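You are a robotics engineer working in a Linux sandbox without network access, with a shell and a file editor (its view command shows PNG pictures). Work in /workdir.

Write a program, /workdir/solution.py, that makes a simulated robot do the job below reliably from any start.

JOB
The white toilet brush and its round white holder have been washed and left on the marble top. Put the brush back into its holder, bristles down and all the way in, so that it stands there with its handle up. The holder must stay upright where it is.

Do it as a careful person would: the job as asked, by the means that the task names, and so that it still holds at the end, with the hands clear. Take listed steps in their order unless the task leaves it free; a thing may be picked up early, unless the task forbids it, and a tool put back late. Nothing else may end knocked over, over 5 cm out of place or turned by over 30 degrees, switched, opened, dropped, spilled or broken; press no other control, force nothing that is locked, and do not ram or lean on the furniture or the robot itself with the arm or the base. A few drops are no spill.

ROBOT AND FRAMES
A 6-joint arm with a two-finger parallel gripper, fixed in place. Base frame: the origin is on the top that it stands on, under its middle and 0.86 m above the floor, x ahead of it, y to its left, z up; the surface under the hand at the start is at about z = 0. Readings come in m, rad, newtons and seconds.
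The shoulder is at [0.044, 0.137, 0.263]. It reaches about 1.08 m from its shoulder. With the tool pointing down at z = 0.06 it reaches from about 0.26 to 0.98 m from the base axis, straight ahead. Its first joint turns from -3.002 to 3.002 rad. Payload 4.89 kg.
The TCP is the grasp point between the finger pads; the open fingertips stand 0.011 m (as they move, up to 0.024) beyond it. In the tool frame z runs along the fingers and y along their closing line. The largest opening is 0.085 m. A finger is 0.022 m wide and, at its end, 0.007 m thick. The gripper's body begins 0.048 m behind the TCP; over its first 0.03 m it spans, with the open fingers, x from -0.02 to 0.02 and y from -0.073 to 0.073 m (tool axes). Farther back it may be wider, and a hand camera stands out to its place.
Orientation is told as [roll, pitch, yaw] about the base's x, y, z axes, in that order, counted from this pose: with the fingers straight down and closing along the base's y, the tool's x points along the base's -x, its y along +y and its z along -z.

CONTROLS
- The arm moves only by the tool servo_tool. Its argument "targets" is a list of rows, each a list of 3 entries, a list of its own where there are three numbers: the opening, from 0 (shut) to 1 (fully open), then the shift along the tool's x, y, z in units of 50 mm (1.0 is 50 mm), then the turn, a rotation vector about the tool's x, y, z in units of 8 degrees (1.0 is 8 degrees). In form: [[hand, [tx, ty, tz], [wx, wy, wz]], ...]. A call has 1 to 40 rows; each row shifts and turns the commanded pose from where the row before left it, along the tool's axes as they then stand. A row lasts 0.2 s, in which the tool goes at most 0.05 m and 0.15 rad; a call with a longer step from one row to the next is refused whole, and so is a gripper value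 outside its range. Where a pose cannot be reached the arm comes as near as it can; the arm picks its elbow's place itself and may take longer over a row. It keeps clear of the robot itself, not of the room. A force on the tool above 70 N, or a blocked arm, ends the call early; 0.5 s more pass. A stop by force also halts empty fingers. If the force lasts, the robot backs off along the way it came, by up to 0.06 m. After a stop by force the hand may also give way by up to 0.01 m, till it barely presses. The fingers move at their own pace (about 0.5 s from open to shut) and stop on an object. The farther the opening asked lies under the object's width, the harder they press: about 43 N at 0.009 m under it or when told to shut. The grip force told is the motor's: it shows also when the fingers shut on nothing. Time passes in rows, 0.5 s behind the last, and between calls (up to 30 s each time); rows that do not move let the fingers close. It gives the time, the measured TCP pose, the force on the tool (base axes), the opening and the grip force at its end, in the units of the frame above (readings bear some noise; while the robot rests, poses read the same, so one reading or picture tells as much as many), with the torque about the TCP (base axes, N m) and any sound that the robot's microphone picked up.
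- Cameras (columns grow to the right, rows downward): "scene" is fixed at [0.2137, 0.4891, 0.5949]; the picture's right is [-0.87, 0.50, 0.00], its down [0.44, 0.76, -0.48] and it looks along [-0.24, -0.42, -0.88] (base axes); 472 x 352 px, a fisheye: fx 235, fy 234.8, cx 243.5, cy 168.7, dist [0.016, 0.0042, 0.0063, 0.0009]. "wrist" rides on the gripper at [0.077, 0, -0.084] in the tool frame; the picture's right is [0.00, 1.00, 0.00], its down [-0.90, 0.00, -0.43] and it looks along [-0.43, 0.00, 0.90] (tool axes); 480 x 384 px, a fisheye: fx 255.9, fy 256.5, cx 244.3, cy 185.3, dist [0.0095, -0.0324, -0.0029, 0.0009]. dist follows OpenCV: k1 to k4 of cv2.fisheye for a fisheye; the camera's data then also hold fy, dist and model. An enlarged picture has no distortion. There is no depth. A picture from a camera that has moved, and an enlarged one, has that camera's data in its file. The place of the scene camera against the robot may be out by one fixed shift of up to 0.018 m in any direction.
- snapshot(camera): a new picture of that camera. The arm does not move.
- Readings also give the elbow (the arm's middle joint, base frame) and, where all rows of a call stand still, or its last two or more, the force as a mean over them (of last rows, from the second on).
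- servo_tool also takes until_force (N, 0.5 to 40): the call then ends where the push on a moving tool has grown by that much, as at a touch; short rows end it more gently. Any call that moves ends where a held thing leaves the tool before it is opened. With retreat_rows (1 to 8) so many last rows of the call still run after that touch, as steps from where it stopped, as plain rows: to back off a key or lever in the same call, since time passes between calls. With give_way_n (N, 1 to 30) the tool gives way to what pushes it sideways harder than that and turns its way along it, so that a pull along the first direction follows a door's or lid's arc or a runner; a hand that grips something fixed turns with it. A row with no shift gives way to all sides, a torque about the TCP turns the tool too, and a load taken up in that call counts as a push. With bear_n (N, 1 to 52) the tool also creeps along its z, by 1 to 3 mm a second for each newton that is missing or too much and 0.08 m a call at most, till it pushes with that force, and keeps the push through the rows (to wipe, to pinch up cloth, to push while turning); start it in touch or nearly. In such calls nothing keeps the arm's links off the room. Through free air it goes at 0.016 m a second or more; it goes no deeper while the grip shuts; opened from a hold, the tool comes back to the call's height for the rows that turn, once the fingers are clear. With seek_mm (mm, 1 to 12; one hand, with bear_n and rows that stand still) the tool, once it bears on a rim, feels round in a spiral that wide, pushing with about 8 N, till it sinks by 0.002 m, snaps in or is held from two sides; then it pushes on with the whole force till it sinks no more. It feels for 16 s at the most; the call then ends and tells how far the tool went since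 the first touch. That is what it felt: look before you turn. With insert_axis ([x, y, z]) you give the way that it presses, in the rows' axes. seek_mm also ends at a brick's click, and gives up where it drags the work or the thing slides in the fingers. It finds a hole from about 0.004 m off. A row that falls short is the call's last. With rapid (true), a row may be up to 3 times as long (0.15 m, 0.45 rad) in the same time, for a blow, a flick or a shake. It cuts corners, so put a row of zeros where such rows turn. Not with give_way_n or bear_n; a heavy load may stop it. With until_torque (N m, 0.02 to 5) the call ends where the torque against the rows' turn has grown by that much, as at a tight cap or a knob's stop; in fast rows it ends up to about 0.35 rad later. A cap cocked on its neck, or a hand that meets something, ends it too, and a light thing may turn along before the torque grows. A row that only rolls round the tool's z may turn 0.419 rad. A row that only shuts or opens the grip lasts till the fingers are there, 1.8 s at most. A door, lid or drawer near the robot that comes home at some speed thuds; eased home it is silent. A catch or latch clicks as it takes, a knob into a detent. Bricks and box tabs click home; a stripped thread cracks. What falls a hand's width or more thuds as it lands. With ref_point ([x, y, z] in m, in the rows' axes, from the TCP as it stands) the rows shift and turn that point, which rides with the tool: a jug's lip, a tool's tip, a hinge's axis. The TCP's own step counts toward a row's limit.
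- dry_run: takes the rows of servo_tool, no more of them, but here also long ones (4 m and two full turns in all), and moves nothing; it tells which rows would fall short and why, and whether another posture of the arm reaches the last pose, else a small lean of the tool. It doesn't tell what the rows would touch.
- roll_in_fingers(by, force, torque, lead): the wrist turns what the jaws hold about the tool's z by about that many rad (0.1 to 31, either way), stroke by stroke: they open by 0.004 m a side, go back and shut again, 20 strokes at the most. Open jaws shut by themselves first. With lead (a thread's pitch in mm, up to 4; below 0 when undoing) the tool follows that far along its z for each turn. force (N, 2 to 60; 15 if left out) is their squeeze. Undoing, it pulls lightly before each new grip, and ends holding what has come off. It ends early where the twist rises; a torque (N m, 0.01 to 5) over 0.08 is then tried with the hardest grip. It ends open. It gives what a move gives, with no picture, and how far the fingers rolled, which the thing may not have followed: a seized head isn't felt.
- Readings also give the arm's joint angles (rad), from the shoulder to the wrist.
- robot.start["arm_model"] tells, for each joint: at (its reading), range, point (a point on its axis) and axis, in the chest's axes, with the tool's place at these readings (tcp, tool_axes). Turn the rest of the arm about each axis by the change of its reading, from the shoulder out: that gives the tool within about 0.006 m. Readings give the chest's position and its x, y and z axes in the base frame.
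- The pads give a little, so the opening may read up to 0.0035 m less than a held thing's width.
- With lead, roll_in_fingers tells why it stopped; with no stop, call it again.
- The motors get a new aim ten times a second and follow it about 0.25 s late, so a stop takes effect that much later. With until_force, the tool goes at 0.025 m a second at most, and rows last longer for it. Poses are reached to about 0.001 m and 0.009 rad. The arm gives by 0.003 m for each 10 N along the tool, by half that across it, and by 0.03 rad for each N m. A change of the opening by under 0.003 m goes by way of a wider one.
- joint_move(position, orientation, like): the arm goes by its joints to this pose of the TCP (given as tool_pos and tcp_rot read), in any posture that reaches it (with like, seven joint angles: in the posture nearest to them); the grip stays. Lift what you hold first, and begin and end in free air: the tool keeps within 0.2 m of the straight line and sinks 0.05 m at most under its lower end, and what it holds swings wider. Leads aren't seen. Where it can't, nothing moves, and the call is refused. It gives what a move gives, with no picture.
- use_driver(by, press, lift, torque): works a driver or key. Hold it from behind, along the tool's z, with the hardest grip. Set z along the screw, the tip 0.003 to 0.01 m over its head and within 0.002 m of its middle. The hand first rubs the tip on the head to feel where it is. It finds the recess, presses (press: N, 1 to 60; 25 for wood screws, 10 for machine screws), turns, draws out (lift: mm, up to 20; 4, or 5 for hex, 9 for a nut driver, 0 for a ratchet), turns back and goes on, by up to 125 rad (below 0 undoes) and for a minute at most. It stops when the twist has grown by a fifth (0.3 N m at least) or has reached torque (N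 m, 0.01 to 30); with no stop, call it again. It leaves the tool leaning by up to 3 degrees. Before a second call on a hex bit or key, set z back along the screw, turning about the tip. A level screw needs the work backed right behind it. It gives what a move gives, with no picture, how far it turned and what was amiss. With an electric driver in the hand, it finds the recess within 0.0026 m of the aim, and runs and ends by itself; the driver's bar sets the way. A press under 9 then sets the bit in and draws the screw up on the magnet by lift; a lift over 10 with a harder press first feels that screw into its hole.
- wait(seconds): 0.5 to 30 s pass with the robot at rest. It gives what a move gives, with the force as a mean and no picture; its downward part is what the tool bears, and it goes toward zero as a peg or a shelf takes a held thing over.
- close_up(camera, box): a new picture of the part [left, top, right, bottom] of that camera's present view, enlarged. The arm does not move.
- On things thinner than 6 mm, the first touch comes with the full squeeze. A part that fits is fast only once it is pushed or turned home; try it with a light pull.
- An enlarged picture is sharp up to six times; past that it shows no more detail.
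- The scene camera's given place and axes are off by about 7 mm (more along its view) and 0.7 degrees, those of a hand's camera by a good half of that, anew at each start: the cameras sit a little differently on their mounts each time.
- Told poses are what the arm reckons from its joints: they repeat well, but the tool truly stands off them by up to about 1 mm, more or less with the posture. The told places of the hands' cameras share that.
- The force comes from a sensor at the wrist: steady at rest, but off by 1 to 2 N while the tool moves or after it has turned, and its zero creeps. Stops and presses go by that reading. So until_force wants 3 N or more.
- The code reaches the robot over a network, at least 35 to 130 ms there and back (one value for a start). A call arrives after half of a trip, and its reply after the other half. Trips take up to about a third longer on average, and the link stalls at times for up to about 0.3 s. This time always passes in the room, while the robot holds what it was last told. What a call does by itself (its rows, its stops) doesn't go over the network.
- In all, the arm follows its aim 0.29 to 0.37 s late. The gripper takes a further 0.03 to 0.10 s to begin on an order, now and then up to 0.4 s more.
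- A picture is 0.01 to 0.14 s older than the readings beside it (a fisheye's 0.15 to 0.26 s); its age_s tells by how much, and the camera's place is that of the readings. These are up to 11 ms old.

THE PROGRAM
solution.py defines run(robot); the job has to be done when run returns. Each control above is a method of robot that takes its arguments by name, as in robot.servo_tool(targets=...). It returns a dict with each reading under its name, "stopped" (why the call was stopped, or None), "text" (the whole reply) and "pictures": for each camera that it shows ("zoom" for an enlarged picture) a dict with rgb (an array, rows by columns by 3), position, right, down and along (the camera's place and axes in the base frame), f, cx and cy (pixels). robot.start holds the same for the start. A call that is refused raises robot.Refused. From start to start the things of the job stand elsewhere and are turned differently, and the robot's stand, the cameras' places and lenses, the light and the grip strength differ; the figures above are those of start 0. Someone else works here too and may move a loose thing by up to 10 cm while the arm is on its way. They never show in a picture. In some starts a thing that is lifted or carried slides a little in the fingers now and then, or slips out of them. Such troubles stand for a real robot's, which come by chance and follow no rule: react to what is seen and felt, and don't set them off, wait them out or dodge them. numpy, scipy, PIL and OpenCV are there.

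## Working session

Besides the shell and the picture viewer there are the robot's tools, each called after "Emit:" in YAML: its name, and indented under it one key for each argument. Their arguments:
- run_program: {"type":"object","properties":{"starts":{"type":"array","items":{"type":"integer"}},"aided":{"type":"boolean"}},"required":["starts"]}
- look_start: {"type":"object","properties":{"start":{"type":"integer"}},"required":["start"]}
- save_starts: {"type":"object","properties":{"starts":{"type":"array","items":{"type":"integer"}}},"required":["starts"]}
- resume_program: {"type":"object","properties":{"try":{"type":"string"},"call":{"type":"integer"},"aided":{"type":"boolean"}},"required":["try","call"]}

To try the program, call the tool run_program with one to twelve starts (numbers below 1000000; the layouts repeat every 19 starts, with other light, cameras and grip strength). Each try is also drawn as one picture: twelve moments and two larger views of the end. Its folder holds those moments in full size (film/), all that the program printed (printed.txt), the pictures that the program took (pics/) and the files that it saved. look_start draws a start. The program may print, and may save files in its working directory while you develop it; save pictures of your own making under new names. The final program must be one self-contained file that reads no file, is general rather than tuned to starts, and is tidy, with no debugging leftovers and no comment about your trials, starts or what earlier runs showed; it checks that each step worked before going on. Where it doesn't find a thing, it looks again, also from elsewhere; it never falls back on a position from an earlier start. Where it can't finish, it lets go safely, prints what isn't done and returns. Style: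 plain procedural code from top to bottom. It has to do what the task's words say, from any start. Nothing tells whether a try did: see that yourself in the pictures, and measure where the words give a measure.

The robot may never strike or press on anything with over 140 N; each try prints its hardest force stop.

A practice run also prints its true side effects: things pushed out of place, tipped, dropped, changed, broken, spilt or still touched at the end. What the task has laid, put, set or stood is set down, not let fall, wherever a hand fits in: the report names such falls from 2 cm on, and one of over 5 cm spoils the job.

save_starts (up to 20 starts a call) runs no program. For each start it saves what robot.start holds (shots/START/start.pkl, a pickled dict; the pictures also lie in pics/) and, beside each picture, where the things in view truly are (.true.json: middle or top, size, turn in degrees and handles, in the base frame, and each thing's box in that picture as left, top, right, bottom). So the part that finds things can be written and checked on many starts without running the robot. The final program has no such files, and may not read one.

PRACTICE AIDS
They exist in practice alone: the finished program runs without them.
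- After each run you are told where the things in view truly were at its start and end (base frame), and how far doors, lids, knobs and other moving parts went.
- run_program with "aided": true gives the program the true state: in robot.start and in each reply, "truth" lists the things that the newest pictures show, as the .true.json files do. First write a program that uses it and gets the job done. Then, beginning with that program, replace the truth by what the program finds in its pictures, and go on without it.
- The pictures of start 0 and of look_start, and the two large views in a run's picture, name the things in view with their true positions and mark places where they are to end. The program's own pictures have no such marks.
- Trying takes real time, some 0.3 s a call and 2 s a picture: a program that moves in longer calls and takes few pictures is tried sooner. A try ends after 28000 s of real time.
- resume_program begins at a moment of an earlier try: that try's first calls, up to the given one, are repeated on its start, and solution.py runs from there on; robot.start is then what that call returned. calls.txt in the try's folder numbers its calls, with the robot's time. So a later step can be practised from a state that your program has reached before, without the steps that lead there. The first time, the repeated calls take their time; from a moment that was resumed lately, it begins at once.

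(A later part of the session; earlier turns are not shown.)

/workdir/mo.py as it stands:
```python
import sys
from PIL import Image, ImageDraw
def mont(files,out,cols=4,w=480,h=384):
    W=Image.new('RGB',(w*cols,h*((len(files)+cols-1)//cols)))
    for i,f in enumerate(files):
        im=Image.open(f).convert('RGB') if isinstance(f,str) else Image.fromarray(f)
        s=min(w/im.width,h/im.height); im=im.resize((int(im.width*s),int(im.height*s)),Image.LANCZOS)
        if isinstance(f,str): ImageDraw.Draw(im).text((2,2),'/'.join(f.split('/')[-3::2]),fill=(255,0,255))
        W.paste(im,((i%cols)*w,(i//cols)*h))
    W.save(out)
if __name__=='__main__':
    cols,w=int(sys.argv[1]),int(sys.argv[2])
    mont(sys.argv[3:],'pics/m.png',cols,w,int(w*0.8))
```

Emit:
run_program:
  starts: [760000,760001,760002,760003,760004,760005,760006,760007,760008,760009]

```text
start 760000: the program ran to its end; ended at 106 s after 93 calls; force stops 0; side effects: none; picture: runs/034_start760000/film.png
truly, at the start (base frame, m): toilet brush middle [0.485, 0.393, 0.19], turned -149.0 degrees; toilet brush top [0.238, 0.224, 0.006], turned 81.0 degrees; toilet brush holder middle [0.238, 0.224, 0.068], turned 81.0 degrees; sponge middle [0.354, 0.042, 0.016]; bathroom spray trigger middle [0.659, -0.03, 0.225], turned to -0.0 degrees (shut 0.0, open 20.0); bud vase middle [0.481, -0.057, 0.075], turned -135.0 degrees; glass spray trigger middle [0.756, 0.079, 0.225], turned to -0.0 degrees (shut 0.0, open 20.0); toothbrush middle [0.626, 0.067, 0.008], turned -132.0 degrees; plastic cup middle [0.276, -0.064, 0.05], turned -135.0 degrees; bathroom spray middle [0.643, -0.064, 0.135], turned -115.0 degrees; glass spray middle [0.75, 0.042, 0.135], turned -100.0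 degrees; squeegee middle [0.686, 0.304, 0.012], turned -135.0 degrees; lid middle [0.495, -0.226, 0.202], turned -135.0 degrees; soap dispenser pump middle [0.339, -0.226, 0.158], slid to -0.0 (shut 0.0, open 0.013)
truly, at the end (base frame, m): toilet brush middle [0.238, 0.224, 0.198], turned -139.0 degrees
truly, parts that move: bathroom spray trigger turns from 0 (shut) to 20 (open) degrees: -0 at the start, -0 to -0 on the way, -0 at the end; glass spray trigger turns from 0 (shut) to 20 (open) degrees: -0 at the start, -0 to -0 on the way, -0 at the end; soap dispenser pump slides from 0 (shut) to 13 (open) mm: -0 at the start, -0 to -0 on the way, -0 at the end
Done: the brush stands in its holder.

start 760001: the program ran to its end; ended at 79 s after 72 calls; force stops 0; side effects: none; picture: runs/034_start760001/film.png
truly, at the start (base frame, m): toilet brush middle [0.053, 0.59, 0.19], turned -176.0 degrees; toilet brush holder middle [0.022, 0.433, 0.068], turned 167.0 degrees
truly, at the end (base frame, m): toilet brush middle [0.022, 0.433, 0.198], turned -171.0 degrees; toilet brush holder middle [0.022, 0.433, 0.068], turned 167.0 degrees
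Done: the brush stands in its holder.

start 760002: the program ran to its end; ended at 116 s after 109 calls; force stops 0; side effects: none; picture: runs/034_start760002/film.png
truly, at the start (base frame, m): toilet brush middle [0.028, 0.73, 0.19], turned -125.0 degrees; toilet brush top [0.154, 0.589, 0.006], turned 160.0 degrees; toilet brush holder middle [0.154, 0.589, 0.068], turned 160.0 degrees; sponge middle [0.22, 0.38, 0.016]
truly, at the end (base frame, m): toilet brush middle [0.154, 0.589, 0.198], turned -137.0 degrees; toilet brush holder middle [0.154, 0.589, 0.068], turned 160.0 degrees
Done: the brush stands in its holder.

start 760003: the program ran to its end; ended at 165 s after 137 calls; force stops 0; side effects: none; picture: runs/034_start760003/film.png
truly, at the start (base frame, m): toilet brush middle [0.032, 0.804, 0.19], turned 44.0 degrees; toilet brush top [-0.001, 0.484, 0.006], turned -74.0 degrees
truly, at the end (base frame, m): toilet brush middle [-0.001, 0.484, 0.198], turned 51.0 degrees; toilet brush holder middle [-0.001, 0.484, 0.068], turned -74.0 degrees
The brush slid in the fingers or its way was not clear; standing it down.
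Done: the brush stands in its holder.

start 760004: the program ran to its end; ended at 85 s after 78 calls; force stops 0; side effects: none; picture: runs/034_start760004/film.png
truly, at the start (base frame, m): toilet brush middle [0.021, 0.696, 0.19], turned 159.0 degrees; toilet brush top [0.144, 0.518, 0.006], turned -44.0 degrees; toilet brush holder middle [0.144, 0.518, 0.068], turned -44.0 degrees
truly, at the end (base frame, m): toilet brush middle [0.144, 0.518, 0.198], turned 147.0 degrees; toilet brush holder middle [0.144, 0.518, 0.068], turned -44.0 degrees
truly, parts that move: glass spray trigger turns from 0 (shut) to 20 (open) degrees: -0 at the start, -0 to -0 on the way, -0 at the end; bathroom spray trigger turns from 0 (shut) to 20 (open) degrees: -0 at the start, -0 to -0 on the way, -0 at the end
Done: the brush stands in its holder.

start 760005: the program ran to its end; ended at 80 s after 72 calls; force stops 0; side effects: none; picture: runs/034_start760005/film.png
truly, at the start (base frame, m): toilet brush middle [0.062, 0.783, 0.19], turned 112.0 degrees; toilet brush top [0.019, 0.537, 0.006], turned 150.0 degrees; toilet brush holder middle [0.019, 0.537, 0.068], turned 150.0 degrees; squeegee middle [0.27, 0.75, 0.012], turned -90.0 degrees
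truly, at the end (base frame, m): toilet brush middle [0.019, 0.536, 0.198], turned 117.0 degrees; toilet brush holder middle [0.019, 0.537, 0.068], turned 150.0 degrees
Done: the brush stands in its holder.

start 760006: the program ran to its end; ended at 135 s after 123 calls; force stops 0; side effects: none; picture: runs/034_start760006/film.png
truly, at the start (base frame, m): toilet brush middle [0.046, 0.771, 0.19], turned -108.0 degrees; toilet brush top [0.055, 0.37, 0.006], turned 74.0 degrees; toilet brush holder middle [0.055, 0.37, 0.068], turned 74.0 degrees
truly, at the end (base frame, m): toilet brush middle [0.055, 0.37, 0.198], turned 131.0 degrees; toilet brush holder middle [0.055, 0.37, 0.068], turned 74.0 degrees
Done: the brush stands in its holder.

start 760007: the program ran to its end; ended at 79 s after 72 calls; force stops 0; side effects: none; picture: runs/034_start760007/film.png
truly, at the start (base frame, m): toilet brush middle [0.523, 0.453, 0.19], turned 153.0 degrees; toilet brush top [0.361, 0.388, 0.006], turned -25.0 degrees; toilet brush holder middle [0.361, 0.388, 0.068], turned -25.0 degrees
truly, at the end (base frame, m): toilet brush middle [0.361, 0.388, 0.198], turned 161.0 degrees; toilet brush holder middle [0.361, 0.388, 0.068], turned -25.0 degrees
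Done: the brush stands in its holder.

start 760008: the program ran to its end; ended at 116 s after 112 calls; force stops 0; side effects: none; picture: runs/034_start760008/film.png
truly, at the start (base frame, m): toilet brush middle [0.07, 0.689, 0.19], turned 154.0 degrees; toilet brush holder middle [0.134, 0.497, 0.068], turned 83.0 degrees; sponge middle [0.22, 0.33, 0.016]; squeegee middle [0.27, 0.75, 0.012], turned -90.0 degrees
truly, at the end (base frame, m): toilet brush middle [0.134, 0.497, 0.198], turned 143.0 degrees; toilet brush holder middle [0.134, 0.497, 0.068], turned 83.0 degrees
truly, parts that move: glass spray trigger turns from 0 (shut) to 20 (open) degrees: -0 at the start, -0 to -0 on the way, -0 at the end; bathroom spray trigger turns from 0 (shut) to 20 (open) degrees: -0 at the start, -0 to -0 on the way, -0 at the end
Done: the brush stands in its holder.

start 760009: the program ran to its end; ended at 94 s after 84 calls; force stops 0; side effects: none; picture: runs/034_start760009/film.png
truly, at the start (base frame, m): toilet brush middle [0.754, 0.022, 0.19], turned 105.0 degrees
truly, at the end (base frame, m): toilet brush middle [0.385, 0.026, 0.198], turned 108.0 degrees; toilet brush holder middle [0.385, 0.026, 0.068], turned 66.0 degrees
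Done: the brush stands in its holder.
```

Emit:
run_program:
  starts: [760010,760011,760012,760013,760014,760015,760016,760017,760018,760019]

```text
start 760010: the program ran to its end; ended at 148 s after 132 calls; force stops 0; side effects: none; picture: runs/035_start760010/film.png
truly, at the start (base frame, m): toilet brush middle [0.502, 0.512, 0.19], turned -119.0 degrees; toilet brush top [0.349, 0.4, 0.006], turned 129.0 degrees; bathroom spray trigger middle [0.659, 0.04, 0.225], turned to -0.0 degrees (shut 0.0, open 20.0); bud vase middle [0.481, 0.014, 0.075], turned -135.0 degrees; sponge middle [0.354, 0.113, 0.016]; bathroom spray middle [0.643, 0.007, 0.135], turned -115.0 degrees; lid middle [0.495, -0.156, 0.202], turned -135.0 degrees; glass spray trigger middle [0.756, 0.149, 0.225], turned to -0.0 degrees (shut 0.0, open 20.0); plastic cup middle [0.276, 0.007, 0.05], turned -135.0 degrees; toothbrush middle [0.626, 0.138, 0.008], turned -132.0 degrees; soap dispenser pump middle [0.339, -0.156, 0.158], slid to -0.0 (shut 0.0, open 0.013); glass spray middle [0.75, 0.113, 0.135], turned -100.0 degrees; mouthwash bottle middle [0.495, -0.156, 0.107], turned -135.0 degrees; toilet brush holder middle [0.349, 0.4, 0.068], turned 129.0 degrees; body butter jar middle [0.594, 0.0, 0.625], turned -135.0 degrees; soap dispenser middle [0.332, -0.163, 0.069], turned -135.0 degrees
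truly, at the end (base frame, m): toilet brush middle [0.35, 0.4, 0.198], turned -114.0 degrees; toilet brush top [0.349, 0.4, 0.006], turned 129.0 degrees; toilet brush holder middle [0.349, 0.4, 0.068], turned 129.0 degrees
truly, parts that move: bathroom spray trigger turns from 0 (shut) to 20 (open) degrees: -0 at the start, -0 to -0 on the way, -0 at the end; glass spray trigger turns from 0 (shut) to 20 (open) degrees: -0 at the start, -0 to -0 on the way, -0 at the end; soap dispenser pump slides from 0 (shut) to 13 (open) mm: -0 at the start, -0 to -0 on the way, -0 at the end
Done: the brush stands in its holder.

start 760011: the program ran to its end; ended at 97 s after 84 calls; force stops 0; side effects: none; picture: runs/035_start760011/film.png
truly, at the start (base frame, m): toilet brush middle [0.027, 0.731, 0.19], turned 23.0 degrees; toilet brush top [0.053, 0.441, 0.006], turned 179.0 degrees; bathroom spray trigger middle [0.488, 0.444, 0.225], turned to -0.0 degrees (shut 0.0, open 20.0); glass spray trigger middle [0.479, 0.59, 0.225], turned to -0.0 degrees (shut 0.0, open 20.0); toilet brush holder middle [0.053, 0.441, 0.068], turned 179.0 degrees; toothbrush middle [0.395, 0.49, 0.008], turned -87.0 degrees; sponge middle [0.22, 0.28, 0.016]; bathroom spray middle [0.5, 0.41, 0.135], turned -70.0 degrees; bud vase middle [0.38, 0.3, 0.075], turned -90.0 degrees; glass spray middle [0.5, 0.56, 0.135], turned -55.0 degrees; squeegee middle [0.27, 0.7, 0.012], turned -90.0 degrees; plastic cup middle [0.24, 0.15, 0.05], turned -90.0 degrees; measuring jug middle [0.48, 0.73, 0.073], turned -30.0 degrees
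truly, at the end (base frame, m): toilet brush middle [0.053, 0.441, 0.198], turned 25.0 degrees; toilet brush holder middle [0.053, 0.441, 0.068], turned 179.0 degrees
truly, parts that move: bathroom spray trigger turns from 0 (shut) to 20 (open) degrees: -0 at the start, -0 to -0 on the way, -0 at the end; glass spray trigger turns from 0 (shut) to 20 (open) degrees: -0 at the start, -0 to -0 on the way, -0 at the end
Done: the brush stands in its holder.

start 760012: the program ran to its end; ended at 157 s after 137 calls; force stops 0; side effects: none; picture: runs/035_start760012/film.png
truly, at the start (base frame, m): toilet brush middle [0.05, 0.839, 0.19], turned -160.0 degrees; toilet brush top [0.135, 0.458, 0.006], turned 15.0 degrees; toilet brush holder middle [0.135, 0.458, 0.068], turned 15.0 degrees; sponge middle [0.22, 0.33, 0.016]; squeegee middle [0.27, 0.75, 0.012], turned -90.0 degrees
truly, at the end (base frame, m): toilet brush middle [0.135, 0.458, 0.198], turned 100.0 degrees; toilet brush top [0.135, 0.458, 0.006], turned 15.0 degrees; toilet brush holder middle [0.135, 0.458, 0.068], turned 15.0 degrees
truly, parts that move: glass spray trigger turns from 0 (shut) to 20 (open) degrees: -0 at the start, -0 to -0 on the way, -0 at the end
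The brush slid in the fingers or its way was not clear; standing it down.
Done: the brush stands in its holder.

start 760013: the program ran to its end; ended at 129 s after 112 calls; force stops 0; side effects: none; picture: runs/035_start760013/film.png
truly, at the start (base frame, m): toilet brush middle [0.544, 0.479, 0.19], turned -175.0 degrees; toilet brush top [0.284, 0.339, 0.006], turned -100.0 degrees; toilet brush holder middle [0.284, 0.339, 0.068], turned -100.0 degrees
truly, at the end (base frame, m): toilet brush middle [0.284, 0.34, 0.198], turned -165.0 degrees; toilet brush holder middle [0.284, 0.339, 0.068], turned -100.0 degrees
Done: the brush stands in its holder.

start 760014: the program ran to its end; ended at 122 s after 108 calls; force stops 0; side effects: none; picture: runs/035_start760014/film.png
truly, at the start (base frame, m): toilet brush middle [0.566, 0.558, 0.19], turned 81.0 degrees; toilet brush holder middle [0.33, 0.373, 0.068], turned 44.0 degrees
truly, at the end (base frame, m): toilet brush middle [0.33, 0.372, 0.198], turned 88.0 degrees; toilet brush holder middle [0.33, 0.373, 0.068], turned 44.0 degrees
Done: the brush stands in its holder.

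start 760015: the program ran to its end; ended at 102 s after 96 calls; force stops 0; side effects: none; picture: runs/035_start760015/film.png
truly, at the start (base frame, m): toilet brush middle [0.036, 0.799, 0.19], turned -147.0 degrees; toilet brush holder middle [-0.006, 0.461, 0.068], turned 46.0 degrees
truly, at the end (base frame, m): toilet brush middle [-0.006, 0.461, 0.198], turned -145.0 degrees; toilet brush holder middle [-0.006, 0.461, 0.068], turned 46.0 degrees
Done: the brush stands in its holder.

start 760016: the program ran to its end; ended at 83 s after 76 calls; force stops 0; side effects: none; picture: runs/035_start760016/film.png
truly, at the start (base frame, m): toilet brush middle [0.022, 0.628, 0.19], turned -21.0 degrees; toilet brush top [-0.009, 0.347, 0.006], turned -12.0 degrees; toilet brush holder middle [-0.009, 0.347, 0.068], turned -12.0 degrees; sponge middle [0.22, 0.28, 0.016]
truly, at the end (base frame, m): toilet brush middle [-0.009, 0.347, 0.198], turned -16.0 degrees; toilet brush holder middle [-0.009, 0.347, 0.068], turned -12.0 degrees
Done: the brush stands in its holder.

start 760017: the program ran to its end; ended at 86 s after 73 calls; force stops 0; side effects: none; picture: runs/035_start760017/film.png
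truly, at the start (base frame, m): toilet brush middle [0.491, 0.416, 0.19], turned 120.0 degrees; toilet brush holder middle [0.292, 0.182, 0.068], turned -26.0 degrees
truly, at the end (base frame, m): toilet brush middle [0.292, 0.181, 0.198], turned 114.0 degrees; toilet brush holder middle [0.292, 0.182, 0.068], turned -26.0 degrees
truly, parts that move: glass spray trigger turns from 0 (shut) to 20 (open) degrees: -0 at the start, -0 to -0 on the way, -0 at the end; bathroom spray trigger turns from 0 (shut) to 20 (open) degrees: -0 at the start, -0 to -0 on the way, -0 at the end
Done: the brush stands in its holder.

start 760018: the program ran to its end; ended at 106 s after 96 calls; force stops 0; side effects: none; picture: runs/035_start760018/film.png
truly, at the start (base frame, m): toilet brush middle [0.64, 0.615, 0.19], turned -64.0 degrees; toilet brush holder middle [0.3, 0.374, 0.068], turned -160.0 degrees
truly, at the end (base frame, m): toilet brush middle [0.3, 0.374, 0.198], turned -146.0 degrees; toilet brush holder middle [0.3, 0.374, 0.068], turned -160.0 degrees
Done: the brush stands in its holder.

start 760019: the program ran to its end; ended at 78 s after 72 calls; force stops 0; side effects: none; picture: runs/035_start760019/film.png
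truly, at the start (base frame, m): toilet brush middle [0.485, 0.393, 0.19], turned -149.0 degrees; toilet brush holder middle [0.238, 0.224, 0.068], turned 81.0 degrees
truly, at the end (base frame, m): toilet brush middle [0.238, 0.224, 0.198], turned -140.0 degrees
truly, parts that move: glass spray trigger turns from 0 (shut) to 20 (open) degrees: -0 at the start, -0 to -0 on the way, -0 at the end
Done: the brush stands in its holder.
```

```bash
cd /workdir && python - <<'E'
import glob,re
from mo import mont
from PIL import Image
import numpy as np
I=[];P=[]
for d in sorted(glob.glob('runs/034_*')+glob.glob('runs/035_*')):
    C=[l.split()[3] for l in open(d+'/calls.txt') if re.match(r'\d+ [\d.]+ s',l)]
    Z=sorted(glob.glob(d+'/pics/*zoom*.png')); idx=[i for i,c in enumerate(C) if c=='close_up']
    s=''.join(c[0] for c in C)
    m=re.search(r'((ccsss)+)(cc)?ssd+sc+$',s.replace('w',''))
    if m: P.append(len(m.group(1))//5-1)
    else: print(d,s[-40:])
    n=open(d+'/printed.txt').read().count('slid in')
    for m in list(re.finditer(r'cc(sw|s)?ssd',s))[:n]: I.append(Z[idx.index(m.start())])
    if d[-2:] in ('00','19'): I.append(Z[-2])
print(P,sum(p==8 for p in P),sum(p>1 for p in P))
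mont(I,'pics/m3.png',4,260,260)
E
cmp solution.py runs/035_start760019/solution.py && echo final-is-tested
```

```text
[4, 1, 8, 8, 2, 1, 8, 1, 8, 3, 8, 3, 8, 8, 7, 5, 1, 1, 2, 1] 7 14
final-is-tested
```

View /workdir/pics/m3.png

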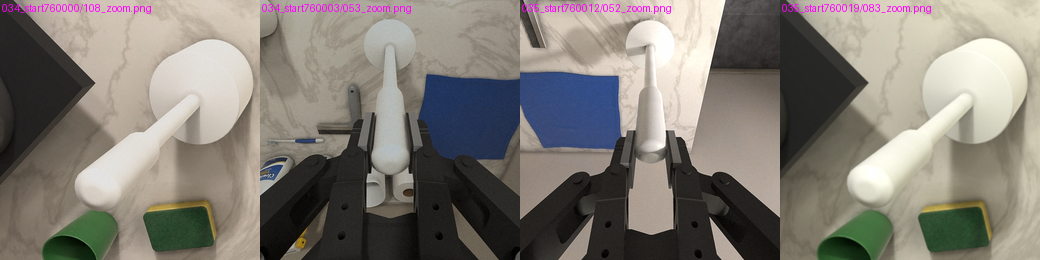

